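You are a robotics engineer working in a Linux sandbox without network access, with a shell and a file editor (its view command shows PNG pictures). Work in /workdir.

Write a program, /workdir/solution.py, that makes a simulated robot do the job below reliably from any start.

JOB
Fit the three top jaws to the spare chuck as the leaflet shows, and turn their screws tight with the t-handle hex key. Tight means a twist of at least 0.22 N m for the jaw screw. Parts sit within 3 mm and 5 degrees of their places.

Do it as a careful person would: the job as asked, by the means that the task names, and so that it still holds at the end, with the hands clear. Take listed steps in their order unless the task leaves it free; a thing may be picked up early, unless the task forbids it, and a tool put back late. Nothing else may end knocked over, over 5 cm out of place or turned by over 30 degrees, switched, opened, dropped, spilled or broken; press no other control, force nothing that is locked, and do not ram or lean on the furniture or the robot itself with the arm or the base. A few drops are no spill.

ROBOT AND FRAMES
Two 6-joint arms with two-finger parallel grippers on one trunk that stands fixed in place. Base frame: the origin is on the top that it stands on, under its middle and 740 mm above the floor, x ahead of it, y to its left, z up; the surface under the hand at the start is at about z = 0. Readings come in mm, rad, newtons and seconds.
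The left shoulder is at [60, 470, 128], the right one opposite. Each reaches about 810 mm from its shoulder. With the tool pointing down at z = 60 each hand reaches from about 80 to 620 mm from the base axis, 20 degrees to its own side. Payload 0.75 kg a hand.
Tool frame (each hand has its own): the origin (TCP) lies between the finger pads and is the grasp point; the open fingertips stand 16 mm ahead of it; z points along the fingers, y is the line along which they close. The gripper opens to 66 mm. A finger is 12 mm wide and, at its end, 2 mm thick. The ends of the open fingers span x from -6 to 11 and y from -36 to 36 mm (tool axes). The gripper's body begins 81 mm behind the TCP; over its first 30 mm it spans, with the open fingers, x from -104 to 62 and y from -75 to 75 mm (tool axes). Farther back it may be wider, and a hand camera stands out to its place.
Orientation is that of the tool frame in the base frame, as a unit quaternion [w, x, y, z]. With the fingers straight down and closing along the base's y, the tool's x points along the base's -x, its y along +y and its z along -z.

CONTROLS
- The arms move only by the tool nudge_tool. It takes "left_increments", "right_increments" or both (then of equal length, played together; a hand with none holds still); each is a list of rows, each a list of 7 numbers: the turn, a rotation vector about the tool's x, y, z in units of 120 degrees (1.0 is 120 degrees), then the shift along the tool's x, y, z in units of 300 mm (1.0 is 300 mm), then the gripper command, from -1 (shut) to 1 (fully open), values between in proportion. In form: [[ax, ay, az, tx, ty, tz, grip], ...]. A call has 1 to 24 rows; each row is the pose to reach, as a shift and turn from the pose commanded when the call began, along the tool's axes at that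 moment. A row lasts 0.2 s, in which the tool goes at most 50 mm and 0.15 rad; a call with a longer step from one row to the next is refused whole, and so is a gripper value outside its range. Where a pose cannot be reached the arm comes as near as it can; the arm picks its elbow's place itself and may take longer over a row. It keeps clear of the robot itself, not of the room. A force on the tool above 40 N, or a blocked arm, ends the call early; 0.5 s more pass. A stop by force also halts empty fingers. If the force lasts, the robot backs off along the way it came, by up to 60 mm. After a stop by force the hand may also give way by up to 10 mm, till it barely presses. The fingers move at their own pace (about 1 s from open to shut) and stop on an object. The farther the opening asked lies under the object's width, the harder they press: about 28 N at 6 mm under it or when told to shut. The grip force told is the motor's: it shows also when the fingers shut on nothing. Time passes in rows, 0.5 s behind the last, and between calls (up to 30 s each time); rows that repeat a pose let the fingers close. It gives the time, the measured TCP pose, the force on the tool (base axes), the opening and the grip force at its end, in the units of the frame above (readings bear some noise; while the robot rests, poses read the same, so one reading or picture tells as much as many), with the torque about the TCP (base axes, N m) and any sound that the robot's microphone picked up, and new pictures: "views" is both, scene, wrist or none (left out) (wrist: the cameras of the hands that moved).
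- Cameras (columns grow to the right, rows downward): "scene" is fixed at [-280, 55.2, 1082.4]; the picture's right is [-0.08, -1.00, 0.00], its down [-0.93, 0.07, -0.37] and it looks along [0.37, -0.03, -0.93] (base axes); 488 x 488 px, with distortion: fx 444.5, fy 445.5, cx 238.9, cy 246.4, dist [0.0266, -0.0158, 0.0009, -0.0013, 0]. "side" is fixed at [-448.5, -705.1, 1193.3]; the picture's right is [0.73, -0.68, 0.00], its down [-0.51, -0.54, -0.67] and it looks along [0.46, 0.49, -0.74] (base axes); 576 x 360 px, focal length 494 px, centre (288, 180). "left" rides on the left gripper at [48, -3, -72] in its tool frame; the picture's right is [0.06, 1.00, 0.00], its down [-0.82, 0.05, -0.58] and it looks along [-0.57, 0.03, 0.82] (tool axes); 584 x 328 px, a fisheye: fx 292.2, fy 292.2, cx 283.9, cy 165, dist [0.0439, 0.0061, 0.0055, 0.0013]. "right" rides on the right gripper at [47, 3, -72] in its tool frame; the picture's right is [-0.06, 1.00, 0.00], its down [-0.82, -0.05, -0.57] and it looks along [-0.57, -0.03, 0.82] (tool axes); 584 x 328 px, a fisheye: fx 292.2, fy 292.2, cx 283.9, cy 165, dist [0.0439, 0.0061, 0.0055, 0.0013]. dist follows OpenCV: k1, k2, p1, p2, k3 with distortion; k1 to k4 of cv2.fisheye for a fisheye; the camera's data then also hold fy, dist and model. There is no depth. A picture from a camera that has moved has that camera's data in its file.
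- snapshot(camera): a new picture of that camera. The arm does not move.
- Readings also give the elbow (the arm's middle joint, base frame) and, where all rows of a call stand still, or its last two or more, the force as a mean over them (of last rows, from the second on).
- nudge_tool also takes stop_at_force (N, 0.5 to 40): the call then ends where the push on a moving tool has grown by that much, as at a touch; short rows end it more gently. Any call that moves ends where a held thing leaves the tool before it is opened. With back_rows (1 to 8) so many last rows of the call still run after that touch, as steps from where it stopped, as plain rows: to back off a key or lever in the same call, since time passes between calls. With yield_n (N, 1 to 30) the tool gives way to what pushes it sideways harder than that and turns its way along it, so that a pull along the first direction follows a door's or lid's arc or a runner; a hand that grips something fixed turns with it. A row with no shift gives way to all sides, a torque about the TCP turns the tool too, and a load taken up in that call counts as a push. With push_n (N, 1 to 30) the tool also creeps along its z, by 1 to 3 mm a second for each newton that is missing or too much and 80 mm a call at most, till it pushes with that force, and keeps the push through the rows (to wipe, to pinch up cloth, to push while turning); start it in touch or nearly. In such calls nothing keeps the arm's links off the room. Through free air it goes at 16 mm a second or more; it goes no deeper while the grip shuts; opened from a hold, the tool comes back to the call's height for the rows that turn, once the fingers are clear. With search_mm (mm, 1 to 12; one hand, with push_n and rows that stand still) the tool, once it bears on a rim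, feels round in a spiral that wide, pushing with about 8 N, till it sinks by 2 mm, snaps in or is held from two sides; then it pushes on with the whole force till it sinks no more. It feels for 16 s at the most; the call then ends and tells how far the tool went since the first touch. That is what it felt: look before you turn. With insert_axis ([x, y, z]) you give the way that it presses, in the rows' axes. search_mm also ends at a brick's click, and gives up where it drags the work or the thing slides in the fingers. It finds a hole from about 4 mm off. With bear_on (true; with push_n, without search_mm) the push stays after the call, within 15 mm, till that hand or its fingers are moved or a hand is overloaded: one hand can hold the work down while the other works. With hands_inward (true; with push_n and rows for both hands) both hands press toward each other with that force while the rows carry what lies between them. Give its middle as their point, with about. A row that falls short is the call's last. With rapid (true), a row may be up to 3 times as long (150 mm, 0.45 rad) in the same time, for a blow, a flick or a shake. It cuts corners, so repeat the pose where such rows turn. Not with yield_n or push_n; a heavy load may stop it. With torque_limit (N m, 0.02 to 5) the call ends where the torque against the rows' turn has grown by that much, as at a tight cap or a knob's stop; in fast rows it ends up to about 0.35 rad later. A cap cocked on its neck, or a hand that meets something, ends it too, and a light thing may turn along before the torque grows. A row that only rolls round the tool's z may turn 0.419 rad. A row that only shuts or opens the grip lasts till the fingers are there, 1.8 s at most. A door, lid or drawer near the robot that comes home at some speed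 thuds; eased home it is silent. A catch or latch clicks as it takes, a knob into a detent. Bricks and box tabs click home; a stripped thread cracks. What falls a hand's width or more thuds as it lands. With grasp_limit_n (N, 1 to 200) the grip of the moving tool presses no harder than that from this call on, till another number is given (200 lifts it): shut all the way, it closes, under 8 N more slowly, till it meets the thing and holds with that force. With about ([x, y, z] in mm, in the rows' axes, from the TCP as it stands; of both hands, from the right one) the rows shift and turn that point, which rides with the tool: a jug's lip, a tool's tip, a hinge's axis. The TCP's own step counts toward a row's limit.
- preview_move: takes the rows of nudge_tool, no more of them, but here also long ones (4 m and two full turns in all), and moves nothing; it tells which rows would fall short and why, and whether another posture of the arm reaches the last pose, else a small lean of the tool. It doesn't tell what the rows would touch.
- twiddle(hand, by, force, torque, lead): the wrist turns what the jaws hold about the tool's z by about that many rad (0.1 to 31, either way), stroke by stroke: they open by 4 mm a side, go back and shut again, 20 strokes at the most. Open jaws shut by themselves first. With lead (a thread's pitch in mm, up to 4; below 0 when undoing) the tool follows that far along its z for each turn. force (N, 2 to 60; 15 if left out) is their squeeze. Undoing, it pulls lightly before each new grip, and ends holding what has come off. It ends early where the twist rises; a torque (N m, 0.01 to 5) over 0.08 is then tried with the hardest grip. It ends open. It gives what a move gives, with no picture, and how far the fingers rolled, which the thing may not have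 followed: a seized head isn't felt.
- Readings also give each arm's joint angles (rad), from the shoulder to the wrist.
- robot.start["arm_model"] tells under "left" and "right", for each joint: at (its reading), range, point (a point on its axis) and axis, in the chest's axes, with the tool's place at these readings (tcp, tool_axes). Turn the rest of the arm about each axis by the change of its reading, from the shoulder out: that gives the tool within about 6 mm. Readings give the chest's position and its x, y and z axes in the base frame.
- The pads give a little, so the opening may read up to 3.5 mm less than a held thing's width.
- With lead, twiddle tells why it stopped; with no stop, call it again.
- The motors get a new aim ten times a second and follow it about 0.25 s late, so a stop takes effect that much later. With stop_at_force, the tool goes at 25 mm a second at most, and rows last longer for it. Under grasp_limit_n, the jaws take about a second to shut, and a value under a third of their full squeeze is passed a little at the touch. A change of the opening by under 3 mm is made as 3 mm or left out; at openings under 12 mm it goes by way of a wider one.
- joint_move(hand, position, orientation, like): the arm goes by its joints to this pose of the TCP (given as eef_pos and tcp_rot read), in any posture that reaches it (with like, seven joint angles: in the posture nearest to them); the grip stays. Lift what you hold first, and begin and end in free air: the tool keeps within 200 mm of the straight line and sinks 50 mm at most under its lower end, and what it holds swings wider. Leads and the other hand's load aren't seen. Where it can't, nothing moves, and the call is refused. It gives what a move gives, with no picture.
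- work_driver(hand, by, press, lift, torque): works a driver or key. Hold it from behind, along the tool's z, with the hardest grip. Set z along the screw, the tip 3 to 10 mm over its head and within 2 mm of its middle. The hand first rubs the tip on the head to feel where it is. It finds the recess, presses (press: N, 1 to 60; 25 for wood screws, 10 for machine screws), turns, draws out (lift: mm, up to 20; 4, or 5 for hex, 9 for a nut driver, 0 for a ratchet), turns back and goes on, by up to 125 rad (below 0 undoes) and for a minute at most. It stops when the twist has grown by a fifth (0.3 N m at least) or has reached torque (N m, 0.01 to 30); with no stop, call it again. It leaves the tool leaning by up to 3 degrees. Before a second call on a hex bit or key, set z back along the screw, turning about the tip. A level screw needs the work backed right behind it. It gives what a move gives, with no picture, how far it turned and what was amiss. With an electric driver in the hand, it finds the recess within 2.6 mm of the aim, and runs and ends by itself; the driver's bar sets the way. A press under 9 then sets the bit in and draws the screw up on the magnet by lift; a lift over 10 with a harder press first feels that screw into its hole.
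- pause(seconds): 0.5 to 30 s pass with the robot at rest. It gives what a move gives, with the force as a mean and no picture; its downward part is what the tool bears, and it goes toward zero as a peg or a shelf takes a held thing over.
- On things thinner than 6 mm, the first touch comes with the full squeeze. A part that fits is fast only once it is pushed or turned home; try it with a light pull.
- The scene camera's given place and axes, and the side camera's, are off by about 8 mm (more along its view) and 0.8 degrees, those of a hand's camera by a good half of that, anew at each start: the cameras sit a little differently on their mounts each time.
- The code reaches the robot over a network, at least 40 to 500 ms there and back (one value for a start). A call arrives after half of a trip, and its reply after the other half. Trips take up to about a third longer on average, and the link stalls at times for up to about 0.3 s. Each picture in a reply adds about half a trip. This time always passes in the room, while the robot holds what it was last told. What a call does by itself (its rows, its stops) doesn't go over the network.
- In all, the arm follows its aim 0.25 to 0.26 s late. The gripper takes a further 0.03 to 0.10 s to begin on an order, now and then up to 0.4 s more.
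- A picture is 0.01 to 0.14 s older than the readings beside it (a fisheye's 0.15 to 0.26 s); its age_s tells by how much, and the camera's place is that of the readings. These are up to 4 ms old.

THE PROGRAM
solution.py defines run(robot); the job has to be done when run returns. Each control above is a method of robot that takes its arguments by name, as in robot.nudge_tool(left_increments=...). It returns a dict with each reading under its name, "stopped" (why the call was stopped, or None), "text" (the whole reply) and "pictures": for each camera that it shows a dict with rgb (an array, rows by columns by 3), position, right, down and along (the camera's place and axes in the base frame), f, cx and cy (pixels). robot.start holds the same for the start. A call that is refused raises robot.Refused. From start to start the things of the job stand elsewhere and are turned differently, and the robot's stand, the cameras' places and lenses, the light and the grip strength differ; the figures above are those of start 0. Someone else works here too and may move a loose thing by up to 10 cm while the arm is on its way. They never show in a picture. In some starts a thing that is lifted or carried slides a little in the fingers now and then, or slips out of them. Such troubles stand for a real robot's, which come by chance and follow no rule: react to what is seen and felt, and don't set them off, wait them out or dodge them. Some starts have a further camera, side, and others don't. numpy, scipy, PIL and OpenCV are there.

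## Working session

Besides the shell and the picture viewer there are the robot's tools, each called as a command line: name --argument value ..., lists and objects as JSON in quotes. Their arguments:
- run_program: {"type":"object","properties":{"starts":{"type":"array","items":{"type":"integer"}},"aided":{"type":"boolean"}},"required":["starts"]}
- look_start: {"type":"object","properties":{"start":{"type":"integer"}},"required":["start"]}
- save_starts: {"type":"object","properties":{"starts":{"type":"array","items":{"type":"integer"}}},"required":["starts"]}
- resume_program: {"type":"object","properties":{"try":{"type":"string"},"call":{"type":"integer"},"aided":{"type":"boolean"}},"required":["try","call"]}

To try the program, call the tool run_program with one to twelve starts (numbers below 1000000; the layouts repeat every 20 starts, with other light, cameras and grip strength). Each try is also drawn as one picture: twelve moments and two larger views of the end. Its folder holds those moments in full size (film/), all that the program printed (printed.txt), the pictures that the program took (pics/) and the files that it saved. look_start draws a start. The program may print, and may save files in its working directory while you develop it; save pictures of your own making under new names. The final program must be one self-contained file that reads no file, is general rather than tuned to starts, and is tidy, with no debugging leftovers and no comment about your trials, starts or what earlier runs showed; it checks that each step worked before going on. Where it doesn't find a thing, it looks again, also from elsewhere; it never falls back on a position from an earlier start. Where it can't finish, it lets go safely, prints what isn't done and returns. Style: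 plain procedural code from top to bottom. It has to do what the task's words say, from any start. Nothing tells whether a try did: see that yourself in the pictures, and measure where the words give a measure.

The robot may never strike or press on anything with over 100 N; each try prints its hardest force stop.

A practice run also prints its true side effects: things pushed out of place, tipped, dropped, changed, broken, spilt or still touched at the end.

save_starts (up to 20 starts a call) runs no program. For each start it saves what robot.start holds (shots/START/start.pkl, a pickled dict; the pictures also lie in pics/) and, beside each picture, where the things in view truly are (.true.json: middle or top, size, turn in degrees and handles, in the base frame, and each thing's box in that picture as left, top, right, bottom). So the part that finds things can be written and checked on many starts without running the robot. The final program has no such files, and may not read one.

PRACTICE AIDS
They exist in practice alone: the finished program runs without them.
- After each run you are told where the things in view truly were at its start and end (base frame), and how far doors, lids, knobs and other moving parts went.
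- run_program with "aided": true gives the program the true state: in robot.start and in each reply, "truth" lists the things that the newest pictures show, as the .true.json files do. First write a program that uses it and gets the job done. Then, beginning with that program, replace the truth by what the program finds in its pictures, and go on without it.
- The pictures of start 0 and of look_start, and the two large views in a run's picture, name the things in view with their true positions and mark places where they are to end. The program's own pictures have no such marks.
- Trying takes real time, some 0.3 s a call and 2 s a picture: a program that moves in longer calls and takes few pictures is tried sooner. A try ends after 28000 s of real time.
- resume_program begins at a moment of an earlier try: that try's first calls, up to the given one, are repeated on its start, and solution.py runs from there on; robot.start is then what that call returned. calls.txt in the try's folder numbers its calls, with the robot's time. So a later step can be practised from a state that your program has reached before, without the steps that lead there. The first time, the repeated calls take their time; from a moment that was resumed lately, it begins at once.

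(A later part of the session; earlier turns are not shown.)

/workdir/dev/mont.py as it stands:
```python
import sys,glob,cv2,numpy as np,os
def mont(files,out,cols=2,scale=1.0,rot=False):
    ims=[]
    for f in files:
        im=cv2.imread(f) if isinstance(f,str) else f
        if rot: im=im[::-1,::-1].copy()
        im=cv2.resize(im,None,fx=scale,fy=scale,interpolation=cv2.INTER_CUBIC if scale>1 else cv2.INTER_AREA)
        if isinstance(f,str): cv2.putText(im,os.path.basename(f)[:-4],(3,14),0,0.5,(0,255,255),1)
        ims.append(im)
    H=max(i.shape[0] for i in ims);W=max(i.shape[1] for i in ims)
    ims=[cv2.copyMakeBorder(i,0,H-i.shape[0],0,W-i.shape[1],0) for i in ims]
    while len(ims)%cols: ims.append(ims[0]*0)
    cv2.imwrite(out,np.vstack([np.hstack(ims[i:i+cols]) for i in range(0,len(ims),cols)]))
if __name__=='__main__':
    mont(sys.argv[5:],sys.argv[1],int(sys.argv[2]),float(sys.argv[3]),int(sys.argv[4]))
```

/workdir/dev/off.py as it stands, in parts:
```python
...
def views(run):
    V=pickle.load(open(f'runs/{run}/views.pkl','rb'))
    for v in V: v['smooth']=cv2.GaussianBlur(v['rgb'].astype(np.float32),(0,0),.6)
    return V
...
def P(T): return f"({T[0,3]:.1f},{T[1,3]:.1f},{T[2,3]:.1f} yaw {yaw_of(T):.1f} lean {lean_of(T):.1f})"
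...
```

```bash
cd /workdir && cat src/5_survey.py src/6_handling.py
```

```text
# ------------------------------------------------------------------ finding things

REST = {"left": shift(200, 300, 230) @ turn("z", 120) @ down(), "right": shift(200, -330, 230) @ turn("z", -120) @ down()}
ON_TABLE = (0.6, 0.6, 180, 40, 40, 3)


def hover(x, y, z, heading, tilt=0):
    return shift(x, y, z) @ turn("z", heading) @ down(tilt)


def clear_leaflet(robot):
    """Takes both hands up and back from where they start, then to their own sides."""
    for hand, side in (("right", -1), ("left", 1)):
        T = pose(hand)
        glide(robot, hand, shift(-20, 30 * side, max(0, 290 - T[2, 3])) @ T, step=20)
        glide(robot, hand, shift(min(0, 220 - pose(hand)[0, 3]), 40 * side, 0) @ pose(hand), step=30)
        swing(robot, hand, REST[hand])
        renew_aim(robot, hand)


def calibrate_mount(robot, hand):
    """Finds how the camera sits on the hand from the outline of the fingers."""
    for attempt in range(4):
        views = []
        for opening in (26, 66):
            set_fingers(robot, hand, opening)
            views.append(look(robot, hand))
        view = views[-1]
        axes = Rotation.from_matrix(np.column_stack([view["right"], view["down"], view["along"]])).as_matrix()
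        told = inv(frame(axes, view["position"])) @ forward(hand, view["q"])
        outlines = [shape([], [finger_shape(v["width"])["edges"]]) for v in views]
        T = slide(view, outlines[-1], [told @ shift(z=z) for z in range(-12, 13, 3)], 32)[0]
        shares = []
        for k in (1, 0, 1, 0):
            T, share, _ = fit(views[k], outlines[k], T, told, (0.3, 0.3, 0.3, 6, 6, 6))
            shares.append(share)
        if min(shares[2:]) > 0.8:
            ARMS[hand]["mount"] = inv(T)
            return
        swing(robot, hand, REST[hand] @ shift(-15 * attempt, 0, 20) @ turn("z", 25 * (attempt + 1)))
    raise Failed(f"the {hand} camera does not show its fingers")


def search_chuck(view):
    for centre in find_rings(view, CHUCK_HEIGHT - 8, 81, 3, cell=4):
        T, share, H = locate(view, CHUCK, shift(*centre[:2], CHUCK_HEIGHT), (5, 5, 180, 50, 50, 15), 20,
                             [turn("z", a) @ shift(z=z) for a in range(-60, 60, 5) for z in (-8, 8)])
        T, share, H = locate(view, CHUCK, T, (5, 5, 10, 20, 20, 15))
        if share > 0.6:
            return T, H
    return None


def calibrate_arms(robot):
    """Looks at the chuck from several sides with each hand. Gives its pose and sets the joints' offsets."""
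    sightings = []
    for hand, side in (("left", 1), ("right", -1)):
        for x, y in ((170, 40), (170, 140), (220, 40), (120, 100), (170, -20)):
            swing(robot, hand, hover(x, y * side, 225, 180 - 25 * side, -5))
            view = look(robot, hand)
            found = search_chuck(view)
            if found:
                break
        else:
            raise Failed("the chuck was not found")
        chuck = found[0]
        sightings.append((hand, view["q"], inv(view["tool"]) @ chuck, found[1]))
        for heading, tilt, back in ((90, 0, 0), (90, 30, -30), (10, 10, 0)):
            T = shift(*chuck[:2, 3], 175) @ turn("z", heading * side) @ shift(-back) @ down(tilt)
            while not reachable(hand, T):
                T = shift(y=10 * side) @ T
            swing(robot, hand, T)
            view = look(robot, hand)
            T, share, H = locate(view, CHUCK, chuck, (3, 3, 5, 20, 20, 15), 40,
                                 [turn("z", a) @ shift(z=z) for a in (-3, 0, 3) for z in (-6, 0, 6)])
            if share > 0.6:
                sightings.append((hand, view["q"], inv(view["tool"]) @ T, H))
        swing(robot, hand, shift(z=50) @ pose(hand))
        swing(robot, hand, REST[hand])

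    def unpack(x):
        return shift(x[0], x[1], CHUCK_HEIGHT) @ turn("z", x[2]), {"left": x[3:9], "right": x[9:]}

    def misfit(x):
        chuck, offsets = unpack(x)
        out = [x[3:] / np.tile([1.0, 0.7, 0.8, 2.0, 2.0, 1.5], 2)]
        for hand, q, seen, H in sightings:
            T = forward(hand, q + offsets[hand]) @ seen
            T = T @ turn("z", 120 * np.round((x[2] - yaw_of(T)) / 120))
            noise = np.linalg.inv(H) + np.diag([0.003] * 3 + [0.6] * 3) ** 2
            out.append(np.linalg.solve(np.linalg.cholesky(noise), log(inv(T) @ chuck)))
        return np.concatenate(out)

    chuck, offsets = unpack(least_squares(misfit, np.r_[chuck[:2, 3], yaw_of(chuck), np.zeros(12)], loss="soft_l1").x)
    for hand, offset in offsets.items():
        ARMS[hand]["offset"] = offset
    return chuck


def find_leaflet(picture):
    """The leaflet's pose in the scene picture: where its front is much whiter than what lies round it."""
    white = cv2.GaussianBlur(picture["rgb"].min(2).astype(np.float32), (0, 0), 1.5)
    camera = inv(frame(np.column_stack([picture["right"], picture["down"], picture["along"]]), picture["position"]))
    places = np.array([(x, y, 0) for x in range(300, 580, 4) for y in range(-220, 221, 5)])
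    found = []
    for yaw in range(-30, 31, 2):
        shades = []
        for out in (-8, 8):
            corners = [(-96.5 + 0.364 * z, side * (210 + out), z)
                       for side, z in ((-1, 250), (-1, -out), (1, -out), (1, 250))]
            border = np.vstack([line(a, b, 16)[:, :3] for a, b in zip(corners, corners[1:])])
            P = apply(camera, places[:, None] + apply(turn("z", yaw), border))
            shades.append(sample(white, P[..., :2] / P[..., 2:] * picture["f"] + [picture["cx"], picture["cy"]]))
        score = np.clip(shades[0] - shades[1], -40, 40).mean(1)
        found.append((score.max(), shift(*places[score.argmax()]) @ turn("z", yaw)))
    return max(found, key=lambda item: item[0])


def is_brass(view, T):
    rgb = colours(view, T, [(x, y, z) for x in (-12, -8, 8, 12) for y in (-3, 3) for z in (3, 10, 17)])
    return np.percentile(rgb[:, 2] / rgb[:, 1], 35) < 0.82 and np.median(rgb[:, 1]) > 35


def search_parts(view, kind, chuck):
    """The nuts or jaws that stand on the table in this view, found by their holes. The clearest come first."""
    model, hole, radius, turns = {"nut": (NUT, (0, 0, 18.3), 4.7, 180), "jaw": (JAW, (15.1, 0, 27.8), 9.2, 360)}[kind]
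    found = []
    for centre in find_rings(view, hole[2], radius, 12):
        if np.abs(centre[:2] - chuck[:2, 3]).max() < 90 or np.linalg.norm(centre - view["camera"][:3, 3]) > 330:
            continue
        T, share, _ = locate(view, model, shift(*centre[:2]), ON_TABLE, 3,
                             [turn("z", a) @ shift(-hole[0]) for a in range(0, turns, 10)])
        shown = in_sight(view, apply(inv(view["camera"]) @ T, model["edges"][:, :3])).mean()
        if share > 0.62 and shown > 0.6 and (kind == "jaw" or is_brass(view, T)):
            found.append((share, level(T)))
    parts = []
    for _, T in sorted(found, key=lambda item: -item[0]):
        if all(apart(T, other) > 18 for other in parts):
            parts.append(T)
    return parts


def note_parts(view, world):
    """Brings the lists of loose nuts and jaws up to date with what this view shows."""
    for kind in ("nut", "jaw"):
        seen = search_parts(view, kind, world["chuck"])
        world[kind] = seen + [T for T in world[kind] if all(apart(T, other) > 18 for other in seen)]


def survey(robot, world, wanted):
    """Looks over the left side of the table till as many nuts and jaws are known as wanted."""
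    y0 = world["chuck"][1, 3]
    places = [(150, 280, 10), (170, 240, 170), (150, 330, 90), (90, 210, 110), (220, 350, 80), (150, 180, 10),
              (220, 170, 80), (160, 370, 170), (220, 440, 80), (170, 380, 10), (170, 140, 170), (80, 290, 110),
              (110, 120, 60), (170, y0 + 40, 120), (170, y0 - 40, 120)]
    for x, y, heading in places:
        if all(len(world[kind]) >= count for kind, count in wanted.items()):
            break
        if travel(robot, world, "left", hover(x, y, 155, heading, -5)):
            note_parts(look(robot, "left"), world)
# ------------------------------------------------------------------ moving among things

TRAVEL_HEIGHT = 175
POST = [drum(56, 0, 45), drum(32, 0, 120)]


def hand_points(opening):
    """Points all over the hand, in the tool's frame."""
    h = opening / 2
    points = [(x, side * y, 13.8 - 53.8 * s) for s in np.linspace(0, 1, 12) for side in (1, -1)
              for x in (8.3 + 10.7 * s, 3.4 - 4.5 * s, -1.5 - 19.8 * s) for y in (h + 4 * s, h + 2 + 23.2 * s)]
    for bounds in (((-29, 29), (-h - 27, h + 27), (-66, -38)), ((-25, 25), (-76, 76), (-105, -66)),
                   ((20, 62), (-12, 12), (-90, -62)), ((-104, -25), (-24, 24), (-145, -85)),
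                   ((-35, 35), (-35, 35), (-235, -105))):
        grid = np.meshgrid(*[np.linspace(a, b, int((b - a) / 16) + 2) for a, b in bounds])
        points += list(np.stack(grid, -1).reshape(-1, 3))
    return np.array(points)


def leaflet_solid(world):
    """The leaflet, made larger by what its place may be off."""
    return hull([(x, y, z) for y in (-230, 230) for x, z in ((-118, 0), (118, 0), (-20, 275), (20, 275))]) @ inv(world["leaflet"])


def furniture(world):
    chuck = inv(shift(*world["chuck"][:2, 3]))
    return POST + [leaflet_solid(world), drum(84, 0, CHUCK_HEIGHT + 3) @ chuck, box(-96, 96, -96, 96, 0, 12) @ chuck]


def parts_around(world, but=None):
    return [solid @ inv(T) for model, poses in ((NUT, world["nut"]), (JAW, world["jaw"] + world["fitted"]))
            for T in poses if T is not but for solid in model["solids"]]


def room(poses, opening, solids):
    """How far the hand keeps from the solids in these poses."""
    points = hand_points(opening)
    return gap(np.vstack([apply(T, points) for T in poses]), solids)


def between(hand, A, B, count):
    a, b = joints(hand, A), joints(hand, B)
    return [forward(hand, a + (b - a) * (k + 1) / count) for k in range(count)]


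def allowed(robot, hand, poses):
    """Whether the arm can pass through these poses, clear of the robot itself."""
    if not all(reachable(hand, T) for T in poses):
        return False
    rows = [row(hand, forward(hand, joints(hand, T) - ARMS[hand]["offset"])) for T in poses]
    try:
        return "every row is in reach" in robot.preview_move(**{hand + "_increments": rows})["text"]
    except robot.Refused:
        return False


def route(robot, world, hand, T, then=()):
    """Waypoints up, over and down to T that keep clear of things, or None. then: poses that are to follow."""
    now = pose(hand)
    up, over = (shift(z=max(0, TRAVEL_HEIGHT - X[2, 3])) @ X for X in (now, T))
    if not all(reachable(hand, X) for X in (over, T, *then)):
        return None
    hub = REST[hand][:3, 3] * [0.8, 0.8, 0.85]
    for middle in ([], [frame(up[:3, :3], hub), frame(over[:3, :3], hub)]):
        stops = [up, *middle, over]
        path = [X for A, B in zip(stops, stops[1:]) for X in between(hand, A, B, 5)]
        least = min(10, room([up, over], 66, furniture(world)) - 2)
        if room(path, 66, furniture(world)) > max(least, -5) and allowed(robot, hand, [up, *path, T, *then]):
            return stops + [T]
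    return None


def travel(robot, world, hand, T):
    stops = route(robot, world, hand, T)
    if stops is None:
        return False
    if stops[0][2, 3] > pose(hand)[2, 3] + 3:
        glide(robot, hand, stops[0], step=15)
    if not ARMS[hand]["sure"]:
        renew_aim(robot, hand)
    for X in stops[1:-1]:
        swing(robot, hand, X)
    glide(robot, hand, T, step=12)
    return True


# ------------------------------------------------------------------ picking nuts and jaws

def choose_grip(robot, world, kind, grips, opening):
    """The loose part and the grip that leave the hand most room. Earlier grips are preferred."""
    options = []
    for T in world[kind]:
        solids = furniture(world) + parts_around(world, but=T)
        for rank, (flip, grip) in enumerate(grips):
            line_in = [T @ flip @ grip @ shift(z=-d) for d in (55, 25, 0)]
            space = room(line_in, opening, solids)
            if space > 1:
                options.append((min(space, 12) + 0.01 * min(space, 50) - 0.7 * rank, T, flip, grip, line_in))
    for _, T, flip, grip, line_in in sorted(options, key=lambda item: -item[0]):
        if route(robot, world, "left", line_in[0], line_in[1:]):
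            return T, flip, grip
    return None


def see_load(view, model, spread=(0.7, 15, 0.7, 5, 0.5, 5)):
    """Measures how the held part lies in the fingers, and adds it to what blocks the view.

    Gives the share of its edges that were found.
    """
    arm = ARMS[view["hand"]]
    pads = np.array([3.4, 0, 10])
    swung = [inv(arm["load"]) @ shift(*pads) @ turn("y", a) @ shift(*-pads) @ arm["load"] @ shift(z=z)
             for a in range(-30, 31, 6) for z in (-3, 0, 3)]
    T, share, _ = locate(view, model, view["tool"] @ arm["load"], spread)
    if share < 0.7:
        T, share, _ = max((T, share, None), locate(view, model, view["tool"] @ arm["load"], spread, 20, swung),
                          key=lambda item: item[1])
    if share > 0.5:
        arm["load"] = inv(view["tool"]) @ T
    view["blocked"] = behind(view, [(model, view["tool"] @ arm["load"])])["blocked"]
    return share


def pick(robot, world, kind, grips):
    """Takes a loose nut or jaw with the left hand and lifts it. Gives whether it is held."""
    hand, arm = "left", ARMS["left"]
    model, width, opening = {"nut": (NUT, 11.5, 29), "jaw": (JAW, 29.8, 48)}[kind]
    choice = choose_grip(robot, world, kind, grips, opening)
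    if choice is None:
        return False
    listed, flip, grip = choice
    part = listed @ flip
    arm["opening"] = opening
    travel(robot, world, hand, part @ grip @ shift(z=-55))
    world[kind] = [T for T in world[kind] if T is not listed]
    for distance in (20, 0):
        view = look(robot, hand)
        T, share, _ = locate(view, model, part, ON_TABLE, 40 if distance else 12, [turn("z", a) for a in (-8, 0, 8)])
        if share < 0.55 or apart(T, part) > 12:
            glide(robot, hand, pose(hand) @ shift(z=-45))
            note_parts(look(robot, hand), world)
            return False
        part = level(T)
        glide(robot, hand, part @ grip @ shift(z=-distance), step=6)
    settle(robot, hand, part @ grip, tries=4)
    arm["load"] = inv(pose(hand)) @ part
    held = abs(set_fingers(robot, hand, 0) - (width - 1.2)) < 2.5
    if held:
        glide(robot, hand, shift(z=12) @ pose(hand), step=4)
        held = see_load(look(robot, hand), model) > 0.5
    if not held:
        let_go(robot, hand, part @ grip, opening)
        note_parts(look(robot, hand), world)
    return held


def let_go(robot, hand, T, opening, back=60):
    """Goes to T, opens the fingers there and backs off along them."""
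    glide(robot, hand, T, step=4, free=False)
    set_fingers(robot, hand, opening)
    ARMS[hand]["load"] = None
    glide(robot, hand, pose(hand) @ shift(z=-back))
```

```bash
cd /workdir && cat src/7_fitting.py dev/hook.py dev/r4.py dev/off.py dev/show.py dev/lg.py; ls runs
```

```text
# ------------------------------------------------------------------ nuts and jaws

def on_chuck(world, slot):
    """What has been fitted so far, as (model, pose) pairs, when this slot is seen at this pose."""
    out = []
    for other in world["slots"]:
        T = slot @ turn("z", 120 * np.round((yaw_of(other["pose"]) - yaw_of(slot)) / 120))
        out += [(model, T @ seat) for name, model, seat in (("nut", NUT, NUT_SEAT), ("jaw", JAW, JAW_SEAT))
                if other[name]]
    return out


def see_slot(view, world, slot):
    """The slot's pose as this view has it, which is what counts for a hand in this posture."""
    T, share, _ = locate(behind(view, on_chuck(world, slot)), CHUCK, slot, (0.6, 0.6, 1.5, 4, 4, 2.5), 12)
    return T if share > 0.55 else slot


def press_in(robot, hand, direction, force=8, search=3):
    """Pushes along a direction of the base frame and feels for the way in."""
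    axis = ARMS[hand]["aim"][:3, :3].T @ direction
    return send(robot, hand, [ARMS[hand]["aim"]], push_n=force, search_mm=search, insert_axis=[float(x) for x in axis])


def nut_at(slot, depth, side=0, height=0, cant=0):
    """A nut whose lower left front corner lies so deep in the slot. Canted (0 to 1), that corner leads."""
    corner = shift(15, 8.3, 0)
    return (slot @ NUT_SEAT @ shift(depth - 29.1, side, height) @ corner @ turn("z", -7 * cant) @ turn("y", -10 * cant)
            @ inv(corner))


def nut_corner(slot, T):
    """Depth, side and height of that corner for a nut whose pose is T."""
    return apply(inv(nut_at(slot, 0)) @ T, (15, 8.3, 0)) - (15, 8.3, 0)


def nut_grips(robot, world, slot):
    """Grips by the back of the neck, from either end, with which the hand can get to the slot."""
    grips = []
    for tilt in (20, 27, 33, 38, 10):
        grip = shift(-4, 0, 10.7) @ down(tilt) @ shift(-8.3, 0, -13.8)
        poses = [nut_at(slot, *place) @ grip for place in ((-7, 0, 20, 1), (-7, 0, -1, 1), (16, 0, 0, 0))]
        if room(poses, 24, [leaflet_solid(world)]) > 0 and route(robot, world, "left", poses[0], poses[1:]):
            grips += [(turn("z", flip), grip) for flip in (0, 180)]
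    return grips


def start_nut(robot, world, slot):
    """Slides the held nut into the slot as far as the fingers allow. Gives the slot's pose, or None.

    The leading corner goes into the open middle of the slot's mouth and is then drawn to its floor and wall.
    """
    hand, arm = "left", ARMS["left"]

    def tool(*place):
        return nut_at(slot, *place) @ inv(arm["load"])

    def corner():
        return nut_corner(slot, pose(hand) @ arm["load"])

    if not travel(robot, world, hand, tool(-6, -1.5, 20, 1)):
        return None
    for attempt in range(8):
        view = look(robot, hand)
        if see_load(view, NUT) < 0.5 or not allowed(robot, hand, [tool(-4, -1.5, 3, 1), tool(14)]):
            return None
        slot = see_slot(view, world, slot)
        dp("corner", corner(), P(inv(arm["load"])), P(slot))
        settle(robot, hand, tool(-3.5, -1.5, 3, 1), 1.4, apply(arm["load"], (15, 8.3, 0)), 1 if attempt == 0 else 6)
        if attempt == 0:
            continue
        dp("  settled", corner())
        glide(robot, hand, tool(4, -1.5, 3, 1), step=1.5, free=False)
        dp("  touch", corner())
        glide(robot, hand, tool(6, 3, -3, 1), step=1, free=False)
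        dp("  drawn", corner())
        if corner()[0] > 2.5:
            glide(robot, hand, tool(11, 1, -1, 0.3), step=1.5, free=False)
            dp("  in", corner())
            glide(robot, hand, tool(17, 0, 0, 0), step=1.5, free=False)
            dp("  home", corner())
            view = look(robot, hand)
            see_load(behind(view, [(CHUCK, slot)]), NUT)
            dp("  seen", corner(), P(inv(arm["load"])))
            if corner()[0] > 8 and np.abs(corner()[1:]).max() < 2.5:
                return slot
        glide(robot, hand, shift(*slot[:3, 0] * (corner()[0] + 5)) @ pose(hand), step=2)
    return None


def see_nut(view, slot):
    """How deep the nut lies in the slot, or None if it does not show there."""
    guess = nut_at(slot, 20)
    T, share, _ = locate(behind(view, [(CHUCK, slot)]), NUT, guess, (1.5, 3, 2, 20, 0.6, 0.5), 3,
                         [shift(x) for x in range(-12, 11, 2)])
    top = colours(view, T, [(x, y, 18.3) for x in (-12, -8, 8, 12) for y in (-3, 3)])
    dp("see_nut", round(share, 2), nut_corner(slot, T), np.median(top, 0))
    return nut_corner(slot, T)[0] if share > 0.45 and np.median(top[:, 1]) > 50 else None


def push_nut_home(robot, world, slot):
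    """Lets go of the nut and pushes it to the slot's end with the shut fingers."""
    hand, arm = "left", ARMS["left"]
    depth = nut_corner(slot, pose(hand) @ arm["load"])[0]
    tilt = 180 - lean_of(inv(arm["load"])) - 8
    pusher = shift(-15 - 7.3 * np.tan(np.radians(tilt + 11.3)), 0, 11) @ down(tilt) @ shift(-8.3, 0, -13.8)
    set_fingers(robot, hand, 25)
    arm["load"] = None
    glide(robot, hand, nut_at(slot, depth - 4, 0, 2) @ pusher, step=3)
    settle(robot, hand, nut_at(slot, depth - 4) @ pusher, 1.7, tries=3)
    set_fingers(robot, hand, 0)
    for beyond in (6, 9, 12):
        glide(robot, hand, nut_at(slot, 29.1 + beyond) @ pusher, step=2, free=False)
        dp("pushed", nut_corner(slot, pose(hand) @ inv(pusher)))
        glide(robot, hand, nut_at(slot, 24) @ pusher, step=3)
        view = look(robot, hand)
        slot = see_slot(view, world, slot)
        depth = see_nut(view, slot)
        if depth is None or depth > 28.4:
            break
    glide(robot, hand, shift(z=40) @ pose(hand))
    return depth is not None and depth > 28.4


def fit_nut(robot, world, slot):
    grips = nut_grips(robot, world, slot["pose"])
    for _ in range(6):
        survey(robot, world, {kind: sum(not s[kind] for s in world["slots"]) for kind in ("nut", "jaw")})
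        if pick(robot, world, "nut", grips):
            seen = start_nut(robot, world, slot["pose"])
            if seen is not None and push_nut_home(robot, world, seen):
                slot["nut"] = True
                return
            raise Failed("nut")
    raise Failed("a T-nut could not be slid into its slot")


def jaw_grips(robot, world, slot):
    """Grips across the jaw, over its weight, with which the hand can get to its seat."""
    grips = []
    for heading, tilt in ((180, 10), (180, 20), (180, 0), (0, 10), (0, 0), (180, 28), (180, -10), (0, 20), (0, -10)):
        grip = shift(-2, 0, 21) @ turn("z", heading) @ down(tilt) @ shift(-2, 0, -2)
        poses = [slot @ shift(z=z) @ JAW_SEAT @ grip for z in (50, -2)]
        if room(poses, 44, [leaflet_solid(world)] + parts_around(world)) > 3 and route(robot, world, "left", poses[0], poses[1:]):
            grips.append((np.eye(4), grip))
    return grips


def set_jaw(robot, world, slot):
    """Sets the held jaw on its master jaw. Gives whether it sits there."""
    hand, arm = "left", ARMS["left"]
    travel(robot, world, hand, slot @ shift(z=48) @ JAW_SEAT @ inv(arm["load"]))
    for height in (48, 14, 6, 6, 6, 6):
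        settle(robot, hand, slot @ shift(z=height) @ JAW_SEAT @ inv(arm["load"]), tries=2)
        view = look(robot, hand)
        if see_load(view, JAW) < 0.5:
            return False
        slot = see_slot(view, world, slot)
        dp("jaw at", P(inv(slot @ JAW_SEAT) @ pose(hand) @ arm["load"]), P(slot), P(inv(arm["load"])))
        if height < 10:
            settle(robot, hand, slot @ shift(z=4.5) @ JAW_SEAT @ inv(arm["load"]), 0.7)
            dp("jaw at", P(inv(slot @ JAW_SEAT) @ pose(hand) @ arm["load"]))
            press_in(robot, hand, np.array([0, 0, -1.0]))
            view = look(robot, hand)
            see_load(view, JAW)
            slot = see_slot(view, world, slot)
            off = inv(slot @ JAW_SEAT) @ pose(hand) @ arm["load"]
            dp("jaw pressed", P(off))
            if off[2, 3] < 1.4 and lean_of(off) < 2:
                set_fingers(robot, hand, 44)
                arm["load"] = None
                glide(robot, hand, shift(z=50) @ pose(hand))
                return True
    return False


def fit_jaw(robot, world, slot):
    grips = jaw_grips(robot, world, slot["pose"])
    for _ in range(6):
        survey(robot, world, {"jaw": sum(not s["jaw"] for s in world["slots"])})
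        if pick(robot, world, "jaw", grips):
            if set_jaw(robot, world, slot["pose"]):
                slot["jaw"] = True
                world["fitted"].append(slot["pose"] @ JAW_SEAT)
                return
            raise Failed("jaw")
    raise Failed("a top jaw could not be set on its master jaw")




# ================= DEV HOOKS
import pickle, time, os, traceback
np.set_printoptions(precision=1, suppress=True, linewidth=200)
DEV = {"n": 0, "log": [], "views": [], "time": 0, "truth": None, "out": open("dev.txt", "w")}
def dp(*a):
    print(f"[{DEV['n']} {DEV['time']:.0f}s]", *a, file=DEV["out"], flush=True)
def P(T):
    return f"({T[0,3]:.1f},{T[1,3]:.1f},{T[2,3]:.1f} yaw {yaw_of(T):.1f} lean {lean_of(T):.1f})"
class Spy:
    def __init__(self, robot):
        self.r = robot; self.start = robot.start; self.Refused = robot.Refused
        DEV["truth"] = robot.start.get("truth")
    def __getattr__(self, name):
        f = getattr(self.r, name)
        def call(**k):
            r = f(**k)
            DEV["n"] += 1
            DEV["time"] = r.get("time", DEV["time"])
            if r.get("truth"): DEV["truth"] = r["truth"]
            DEV["log"].append((DEV["n"], name, k, {a: b for a, b in r.items() if a != "pictures"}))
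            if r.get("stopped"): dp("  STOP", name, r["stopped"][:200])
            return r
        return call
_look = look
def look(robot, hand):
    v = _look(robot, hand); v["n"] = DEV["n"]; v["fits"] = []; v["truth"] = DEV["truth"]; DEV["views"].append(v); return v
_locate = locate
def locate(view, model, *a, **k):
    r = _locate(view, model, *a, **k)
    if "fits" in view and r[1] > 0.3:
        view["fits"].append((visible_edges(view, model, inv(view["camera"]) @ r[0])[1], r[1], r[0]))
    return r
def checkpoint(name, state):
    pickle.dump((DEV["n"], ARMS, state), open(f"ck_{name}.pkl", "wb")); dp("checkpoint", name)
def restore(robot, path):
    n, arms, state = pickle.load(open(path, "rb"))
    DEV["n"] = n; ARMS.update(arms); note(robot.start); return state
def finish():
    pickle.dump(DEV["log"], open("log.pkl", "wb"))
    pickle.dump([{k: x for k, x in v.items() if k not in ("smooth", "maps")} for v in DEV["views"]], open("views.pkl", "wb"))
def run(robot):
    t = time.process_time()
    try:
        main(Spy(robot))
    except Exception:
        print(traceback.format_exc()[-900:]); dp(traceback.format_exc())
    finally:
        finish(); print("calls", DEV["n"], "time", round(DEV["time"]), "cpu", round(time.process_time() - t))
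def trace(name, show=lambda r: r):
    f = globals()[name]
    def g(*a, **k):
        r = f(*a, **k)
        dp(name, show(r)); return r
    globals()[name] = g
trace("pick", lambda r: (r, ARMS["left"]["width"], ARMS["left"]["load"] is not None and P(inv(ARMS["left"]["load"]))))
trace("press_in", lambda r: [l for l in r["text"].split("\n") if "since" in l])
trace("choose_grip", lambda r: r and (P(r[0] @ r[1]), round(180 - lean_of(r[2])), round(yaw_of(r[2]))))
trace("nut_grips", lambda r: [round(180 - lean_of(g)) for f, g in r[::2]])
trace("jaw_grips", lambda r: [(round(yaw_of(g)), round(180 - lean_of(g))) for f, g in r])
def main(robot):
    start_arms(robot)
    world = {"leaflet": find_leaflet(robot.start["pictures"]["scene"])[1], "nut": [], "jaw": [], "fitted": []}
    clear_leaflet(robot)
    for h in ARMS:
        calibrate_mount(robot, h)
    world["chuck"] = chuck = calibrate_arms(robot)
    dp("chuck", P(chuck), ARMS["left"]["offset"], ARMS["right"]["offset"])
    poses = [chuck @ turn("z", a) for a in (0, 120, 240)]
    world["slots"] = [{"pose": T, "nut": False, "jaw": False} for T in sorted(poses, key=lambda T: T[0, 0] + 0.3 * T[1, 0])]
    checkpoint("cal", world)
    for k, slot in enumerate(world["slots"]):
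        fit_nut(robot, world, slot); checkpoint(f"nut{k}", world)
    for k, slot in enumerate(world["slots"]):
        fit_jaw(robot, world, slot); checkpoint(f"jaw{k}", world)
import pickle,sys,json,glob,time,numpy as np
exec(''.join(open(f).read() for f in sorted(glob.glob('src/[1-9]*.py'))))
np.set_printoptions(precision=2,suppress=True,linewidth=200)
sys.path.insert(0,'dev')
from mont import mont
def views(run):
    V=pickle.load(open(f'runs/{run}/views.pkl','rb'))
    for v in V: v['smooth']=cv2.GaussianBlur(v['rgb'].astype(np.float32),(0,0),.6)
    return V
def ck(run,name): return pickle.load(open(f'runs/{run}/ck_{name}.pkl','rb'))
def truth(run):
    s=int(run.split('start')[1])%20; out={}
    for f in glob.glob(f'shots/{s}/pics/*.true.json'):
        for t in json.load(open(f))['things']: out[t['name'],tuple(t['centre'])]=t
    return list(out.values())
def P(T): return f"({T[0,3]:.1f},{T[1,3]:.1f},{T[2,3]:.1f} yaw {yaw_of(T):.1f} lean {lean_of(T):.1f})"
def draw(v,items,s=2,g=.7,crop=None):
    im=cv2.resize((255*(v['rgb'][:,:,::-1]/255.)**g).astype(np.uint8),None,fx=s,fy=s,interpolation=cv2.INTER_CUBIC)
    for k,(m,T) in enumerate(items):
        for p in visible_edges(v,m,inv(v['camera'])@T)[1]: cv2.circle(im,tuple(int(x) for x in np.round(((p+.5)*s-.5)*16)),int(16*max(.7,s*.28)),[(0,255,0),(0,0,255),(255,0,255),(255,255,0)][k%4],-1,cv2.LINE_AA,4)
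    if crop is not None:
        u,w=np.array(crop[:2])*s; r=int(crop[2]*s); im=np.pad(im,((r,r),(r,r),(0,0)))[int(w):int(w)+2*r,int(u):int(u)+2*r]
    return np.ascontiguousarray(im)
"""python3 dev/show.py run out cols scale [n ...] : views with overlays (rotated upright)"""
import sys,pickle,cv2,numpy as np,glob
sys.path.insert(0,'dev')
from mont import mont
def overlay(v,s=1,g=.75,best=None,marks=True):
    im=cv2.resize((255*(v['rgb'][:,:,::-1]/255.)**g).astype(np.uint8),None,fx=s,fy=s,interpolation=cv2.INTER_CUBIC)
    for k,(uv,sh,T) in enumerate(v['fits'] if marks else []):
        c=(0,255,0) if sh>.6 else (0,0,255)
        for p in uv: cv2.circle(im,tuple(int(x) for x in np.round(((p+.5)*s-.5)*16)),int(16*max(.6,s*.3)),c,-1,cv2.LINE_AA,4)
    cv2.putText(im,f"{v['n']} {v['hand']} "+' '.join(f'{f[1]:.2f}' for f in v['fits'][-6:]),(3,14),0,.5,(0,255,255),1)
    return im
if __name__=='__main__':
    V=pickle.load(open(glob.glob(f'runs/{sys.argv[1]}')[0]+'/views.pkl','rb'))
    ns=sys.argv[5:]; marks='raw' not in ns; ns=[n for n in ns if n!='raw']
    def sel(n):
        return not ns or any((int(a.split('-')[0])<=n<=int(a.split('-')[-1])) for a in ns)
    mont([overlay(v,float(sys.argv[4]),marks=marks) for v in V if sel(v['n'])],sys.argv[2],int(sys.argv[3]))
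import pickle,sys,glob,numpy as np
L=pickle.load(open(glob.glob('runs/'+sys.argv[1])[0]+'/log.pkl','rb')); h=sys.argv[2]; a,b=int(sys.argv[3]),int(sys.argv[4])
for n,name,k,r in L:
    if a<=n<=b:
        if 'time' not in r: print(n,name,r['text'][:150] if name!='snapshot' else ''); continue
        rows=k.get(h+'_increments',[])
        extra=[l for l in r['text'].split('\n') if not l.startswith(('time','left_','right_','chest','left joints','right joints'))]
        print(n,name[:5],len(rows),{x:y for x,y in k.items() if 'incr' not in x and x!='seconds'} or '',r['time'],r[h+'_eef_pos'],'F',r[h+'_contact_force'],'w',r[h+'_width'],r[h+'_grip_force'],*extra)
002_start16
003_start0
004_start8
005_start8
006_start8
007_start0
007_start14
007_start2
007_start5
008_start11
008_start14
008_start2
008_start4
008_start6
009_start0
009_start8
010_start0
010_start8
011_start8
012_start0
012_start8
013_start0
013_start8
014_start11
014_start14
014_start17
014_start2
014_start23
014_start5
015_start0
015_start8
```

View /workdir/start0/pics/000_scene.png

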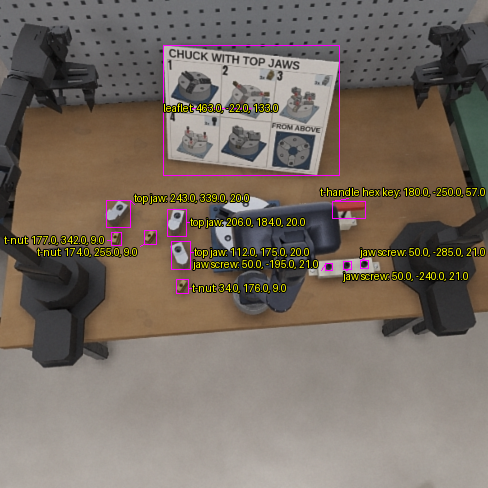

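```bash
cd /workdir && python3 - <<'E'
exec(open('dev/off.py').read())
for r in ['014_start2','014_start5','014_start11']:
    V=views(r)
    print(r,[(v['n'],v['hand'][0]) for v in V])
V=views('014_start5')
for v in V[-8:]: print(v['n'],v['hand'],P(v['tool']))
E
python3 dev/show.py 014_start5 v/a.png 2 1.3 $(python3 -c "
import pickle
V=pickle.load(open('/workdir/runs/014_start5/views.pkl','rb'))
print(V[-8]['n'],V[-1]['n'],sep='-')") raw; ls v | head -100; cat dev/r6.py; cat runs/015_start8/dev.txt | tail -60
```

```text
014_start2 [(11, 'l'), (14, 'l'), (18, 'l'), (21, 'l'), (24, 'r'), (27, 'r'), (30, 'l'), (33, 'l'), (36, 'l'), (39, 'l'), (42, 'l'), (45, 'l'), (50, 'r'), (53, 'r'), (56, 'r'), (59, 'r'), (67, 'l'), (73, 'l'), (79, 'l'), (85, 'l'), (91, 'l'), (97, 'l'), (103, 'l'), (109, 'l'), (115, 'l'), (122, 'l'), (132, 'r'), (137, 'r'), (142, 'r'), (150, 'r'), (156, 'r'), (162, 'r'), (168, 'r')]
014_start5 [(11, 'l'), (14, 'l'), (17, 'r'), (20, 'r'), (23, 'l'), (26, 'l'), (29, 'l'), (32, 'l'), (37, 'r'), (40, 'r'), (43, 'r'), (46, 'r'), (53, 'l'), (59, 'l'), (65, 'l'), (71, 'l'), (77, 'l'), (83, 'l'), (91, 'l'), (97, 'l'), (103, 'l'), (110, 'l'), (120, 'r'), (125, 'r'), (130, 'r'), (138, 'r'), (144, 'r'), (150, 'r'), (156, 'r')]
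014_start11 [(11, 'l'), (14, 'l'), (17, 'r'), (20, 'r'), (23, 'l'), (26, 'l'), (29, 'l'), (32, 'l'), (38, 'r'), (41, 'r'), (44, 'r'), (47, 'r'), (55, 'l'), (61, 'l'), (67, 'l'), (73, 'l'), (79, 'l'), (85, 'l'), (91, 'l'), (97, 'l'), (103, 'l'), (110, 'l'), (120, 'r'), (125, 'r'), (130, 'r'), (137, 'r'), (144, 'r'), (150, 'r'), (156, 'r')]
110 left (151.9,279.9,153.7 yaw 10.0 lean 174.7)
120 right (149.9,-239.8,179.9 yaw -170.0 lean 179.7)
125 right (159.2,-260.3,178.9 yaw -89.8 lean 179.8)
130 right (165.6,-249.4,166.0 yaw 179.7 lean 179.9)
138 right (59.2,-239.9,131.0 yaw -169.8 lean 179.9)
144 right (50.0,-239.7,90.8 yaw 179.8 lean 179.9)
150 right (50.0,-198.5,101.5 yaw -89.8 lean 179.8)
156 right (59.8,-279.8,70.5 yaw -159.9 lean 170.1)
a.png
b.png
c.png
ch.pkl
fi.pkl
hy.pkl
jn.pkl
l0.png
l12.png
l13.png
m0.png
m1.png
m2.png
m3.png
obs.pkl
def main(robot):
    start_arms(robot)
    world = {"leaflet": find_leaflet(robot.start["pictures"]["scene"])[1], "nut": [], "jaw": [], "fitted": []}
    clear_leaflet(robot)
    for h in ARMS:
        calibrate_mount(robot, h)
    world["chuck"] = chuck = calibrate_arms(robot)
    print("chuck", P(chuck), ARMS["left"]["offset"], ARMS["right"]["offset"])
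    checkpoint("cal", world)
    for x, y, hd in ((150, 330, 90), (150, 240, 90), (150, 150, 90), (90, 300, 110), (90, 210, 110), (220, 150, 80), (220, 350, 80), (170, 240, 170), (90, 200, 170), (150, 280, 10)):
        if travel(robot, world, "left", hover(x, y, 155, hd, -5)): look(robot, "left")
    travel(robot, world, "left", REST["left"])
    y0 = chuck[1, 3]
    for x, y, z, hd, tilt in ((150, -240, 180, -170, 0), (160, -260, 180, -90, 0), (165, -250, 165, -180, 0), (180, -250, 140, 0, 0), (60, -240, 130, -170, 0), (50, -240, 90, -180, 0), (50, -200, 100, -90, 0), (60, -280, 70, -160, 10)):
        if travel(robot, world, "right", hover(x, y + y0, z, hd, tilt)): look(robot, "right")
[48 86s] chuck (159.9,0.8,79.0 yaw -59.4 lean 0.0) [ 0.2 -0.3  0.2 -0.8 -0.1  0.9] [-0.5 -0.2  0.6  2.1 -0.9  2.3]
[48 86s] checkpoint cal
[56 86s] nut_grips [33, 38]
[77 116s] choose_grip ('(3.9,229.8,-1.0 yaw 162.0 lean 0.0)', 33, 0)
[91 139s] pick (True, 11.5, '(-4.6,-0.1,24.8 yaw -0.2 lean 147.6)')
[102 160s] corner [-6.6 -2.6 20.1] (-4.0,-0.0,25.3 yaw -0.3 lean 147.3) (160.3,1.8,79.6 yaw -179.2 lean 0.1)
[106 163s] corner [-3.8 -2.5  3.4] (-3.9,0.0,25.5 yaw -0.4 lean 147.0) (160.3,1.7,79.8 yaw -179.3 lean 0.2)
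[106 163s]   settled [-3.8 -2.5  3.4]
[107 166s]   touch [ 1.  -1.8  1.8]
[108 169s]   drawn [ 2.7 -0.2  0.5]
[109 173s]   in [ 7.9 -0.3  0.4]
[110 176s]   home [13.6  0.1  0.4]
[112 178s]   seen [13.9 -0.   0.5] (-4.1,0.1,25.3 yaw -0.4 lean 146.6)
[116 188s] pushed [30.9 -0.2  1.6]
[119 190s] see_nut 0.7 [28.6 -0.2 -0.3] [61.5 56.6 37.2]
[120 193s] checkpoint nut0
[123 193s] nut_grips [27, 33, 38]
[124 193s] choose_grip ('(15.6,169.6,0.4 yaw 12.4 lean 0.0)', 27, 0)
[140 216s] pick (True, 11.5, '(-5.8,-0.1,24.5 yaw 0.1 lean 153.5)')
[147 227s] corner [-5.8 -2.2 21.6] (-5.9,-0.1,24.4 yaw 0.1 lean 153.9) (158.8,-0.5,79.3 yaw -59.4 lean 0.0)
[151 230s] corner [-3.9 -1.4  4.2] (-5.8,-0.1,24.5 yaw 0.1 lean 153.9) (158.7,-0.2,80.0 yaw -59.4 lean 0.1)
[151 230s]   settled [-3.9 -1.4  4.2]
[152 233s]   touch [ 3.5 -0.7  1. ]
[153 235s]   drawn [ 3.1 -0.2  0.7]
[154 240s]   in [ 9.1 -0.3  0.7]
[155 242s]   home [14.6 -0.1  0.2]
[157 244s]   seen [15.2 -0.1  0.6] (-5.9,-0.0,24.6 yaw 0.1 lean 152.5)
[162 254s] pushed [29.9 -1.5  0.4]
[165 257s] see_nut 0.59 [29.2 -0.1  0.4] [91.4 84.9 57.4]
[166 259s] checkpoint nut1
[171 259s] nut_grips [20, 27, 33, 38, 10]
[172 259s] choose_grip ('(54.9,304.9,-1.8 yaw -2.7 lean 0.0)', 20, 0)
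[188 283s] pick (True, 11.5, '(-9.2,-0.1,24.2 yaw -0.1 lean 160.9)')
[190 283s] Traceback (most recent call last):
  File "solution.py", line 1108, in run
    main(Spy(robot))
    ~~~~^^^^^^^^^^^^
  File "solution.py", line 1136, in main
    fit_nut(robot, world, slot); checkpoint(f"nut{k}", world)
    ~~~~~~~^^^^^^^^^^^^^^^^^^^^
  File "solution.py", line 1007, in fit_nut
    raise Failed("nut")
<run_path>.Failed: nut
```

View /workdir/v/a.png

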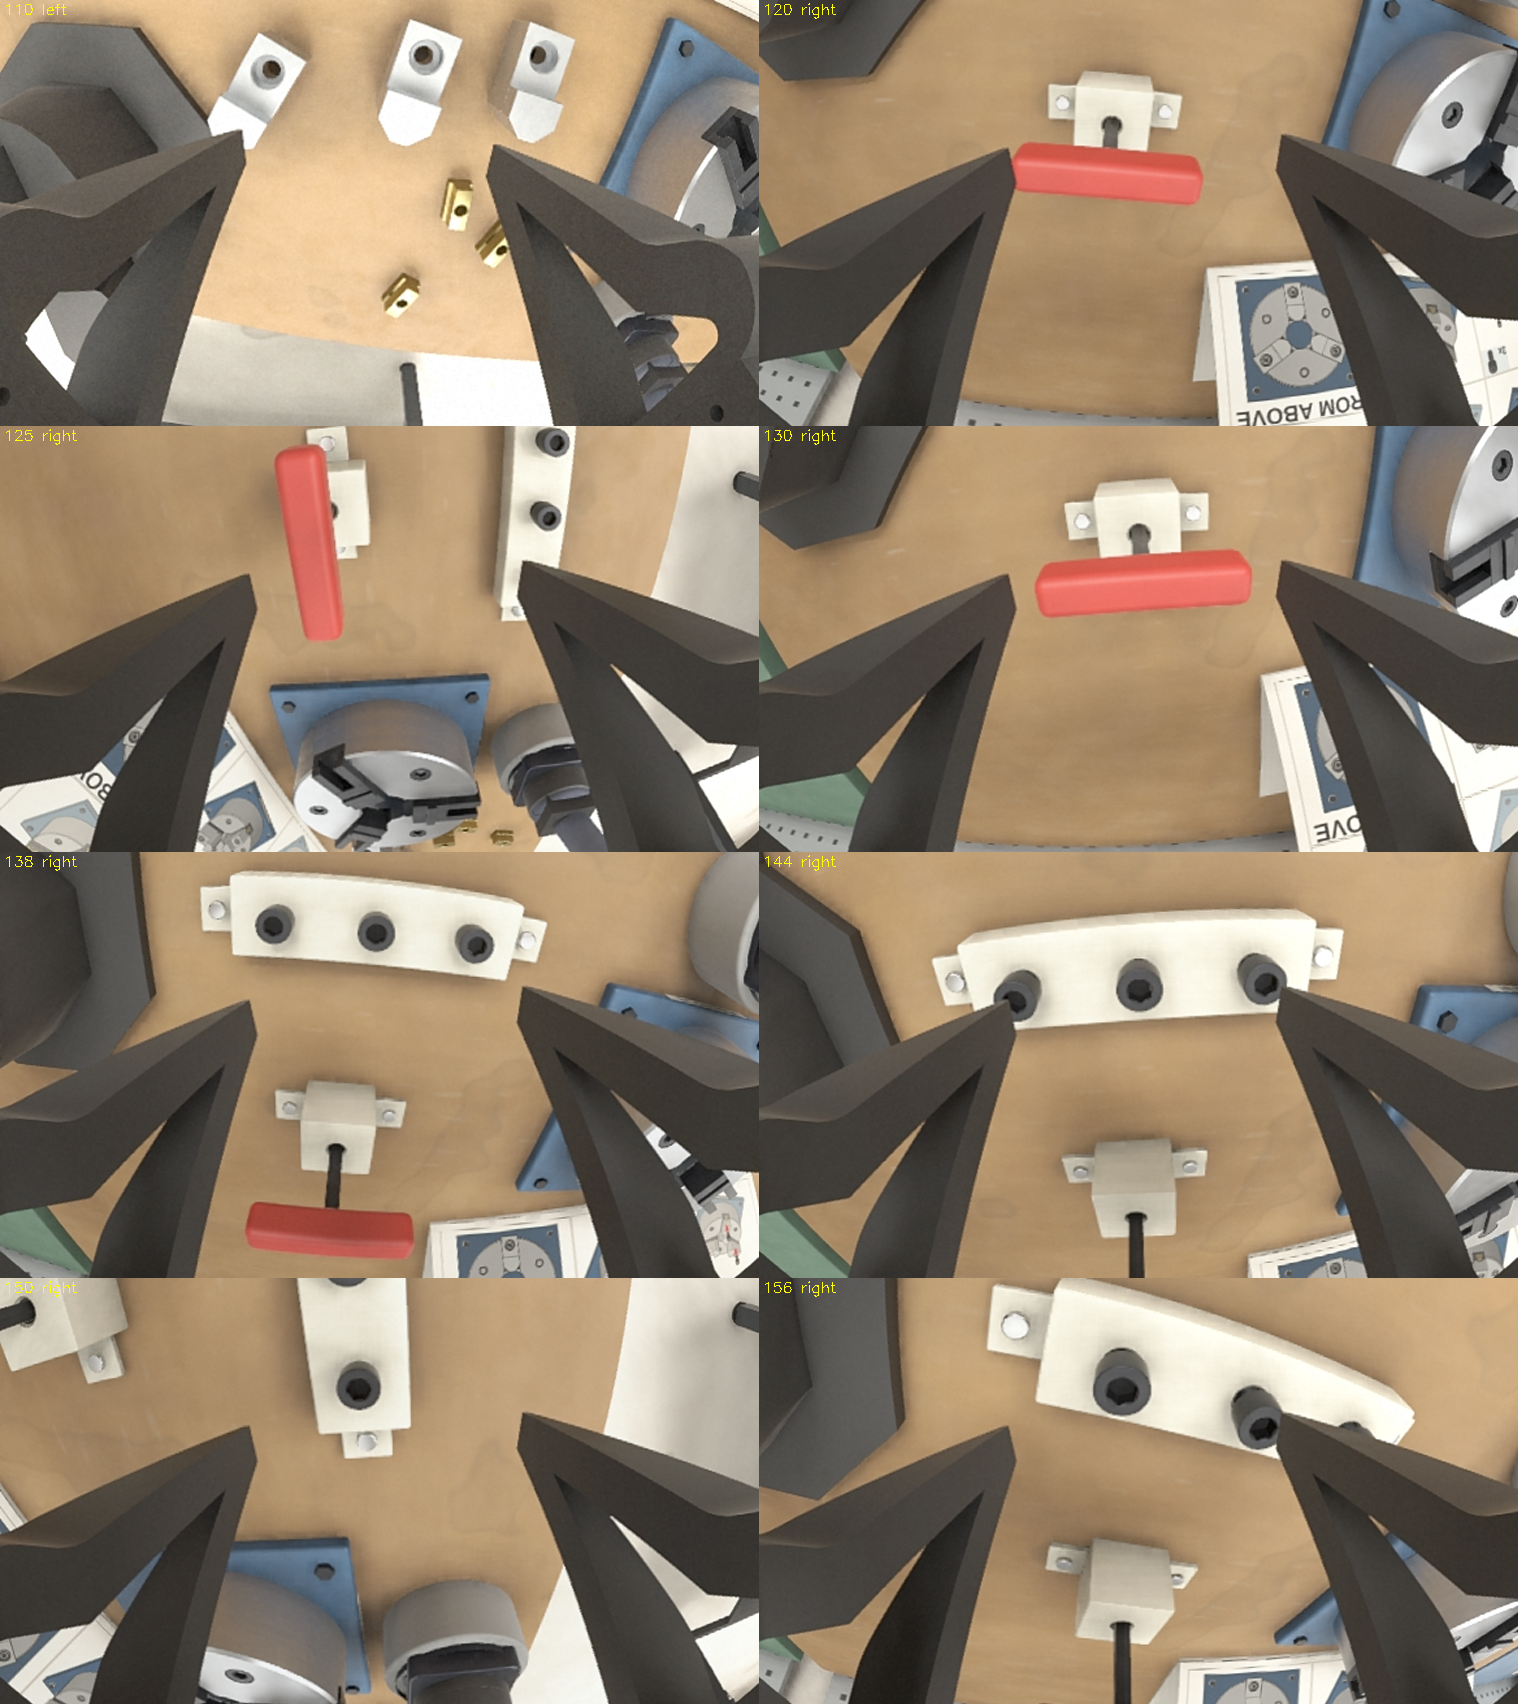

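```bash
cd /workdir && python3 dev/lg.py 015_start8 left 166 190 | cut -c1-420
```

```text
166 nudge 6  259.2 [206.7, -84.5, 125.8] F [1.3, 0.4, -2.5] w 0.0 16.8
167 preview_move every row is in reach
168 preview_move every row is in reach
169 preview_move every row is in reach
170 preview_move every row is in reach
171 preview_move every row is in reach
172 preview_move every row is in reach
173 preview_move every row is in reach
174 nudge 5  262.1 [206.2, -84.2, 171.9] F [-0.8, 4.2, -2.1] w 29.0 0.1
175 nudge 22  267.2 [68.9, 303.3, 176.4] F [0.3, -4.2, 1.2] w 29.0 0.1
176 nudge 10  269.9 [68.9, 304.0, 78.0] F [1.0, 0.6, 2.8] w 29.0 0.0
177 pause 0  271.1 [68.7, 304.5, 76.8] F [0.5, -0.1, 2.7] w 29.0 0.0
178 snapshot 
179 nudge 7  273.5 [56.1, 306.6, 43.8] F [1.3, 0.6, 3.2] w 29.0 0.0
180 pause 0  274.7 [55.9, 306.8, 43.5] F [1.0, 0.1, 2.5] w 29.0 0.0
181 snapshot 
182 nudge 5  276.7 [49.9, 306.5, 26.5] F [0.9, 0.3, 2.2] w 29.0 0.1
183 nudge 2  277.7 [49.7, 306.5, 26.0] F [1.7, -2.0, 0.5] w 29.0 0.2
184 nudge 2  278.8 [48.4, 306.7, 25.7] F [2.0, -3.7, -0.6] w 29.0 0.0
185 nudge 2  280.1 [48.3, 306.8, 25.8] F [-0.5, -2.4, 0.1] w 11.5 24.4
186 nudge 4  281.6 [47.5, 309.3, 35.7] F [-0.3, -0.2, -4.2] w 11.5 23.8
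187 pause 0  282.7 [47.6, 309.0, 36.0] F [-0.8, -1.1, -3.7] w 11.5 23.6
188 snapshot 
189 preview_move left hand would fall short: row 5, 6, 7 (row 5: joint 6 at its end (1 is at the shoulder); short by 20.0 mm and 1.937 rad; another posture of the arm 
190 preview_move left hand would fall short: row 10, 11, 12, 13, 14, 15, 16, 17 (row 10: joint 6 at its end (1 is at the shoulder); short by 1.0 mm and 2.025 rad; anot
```

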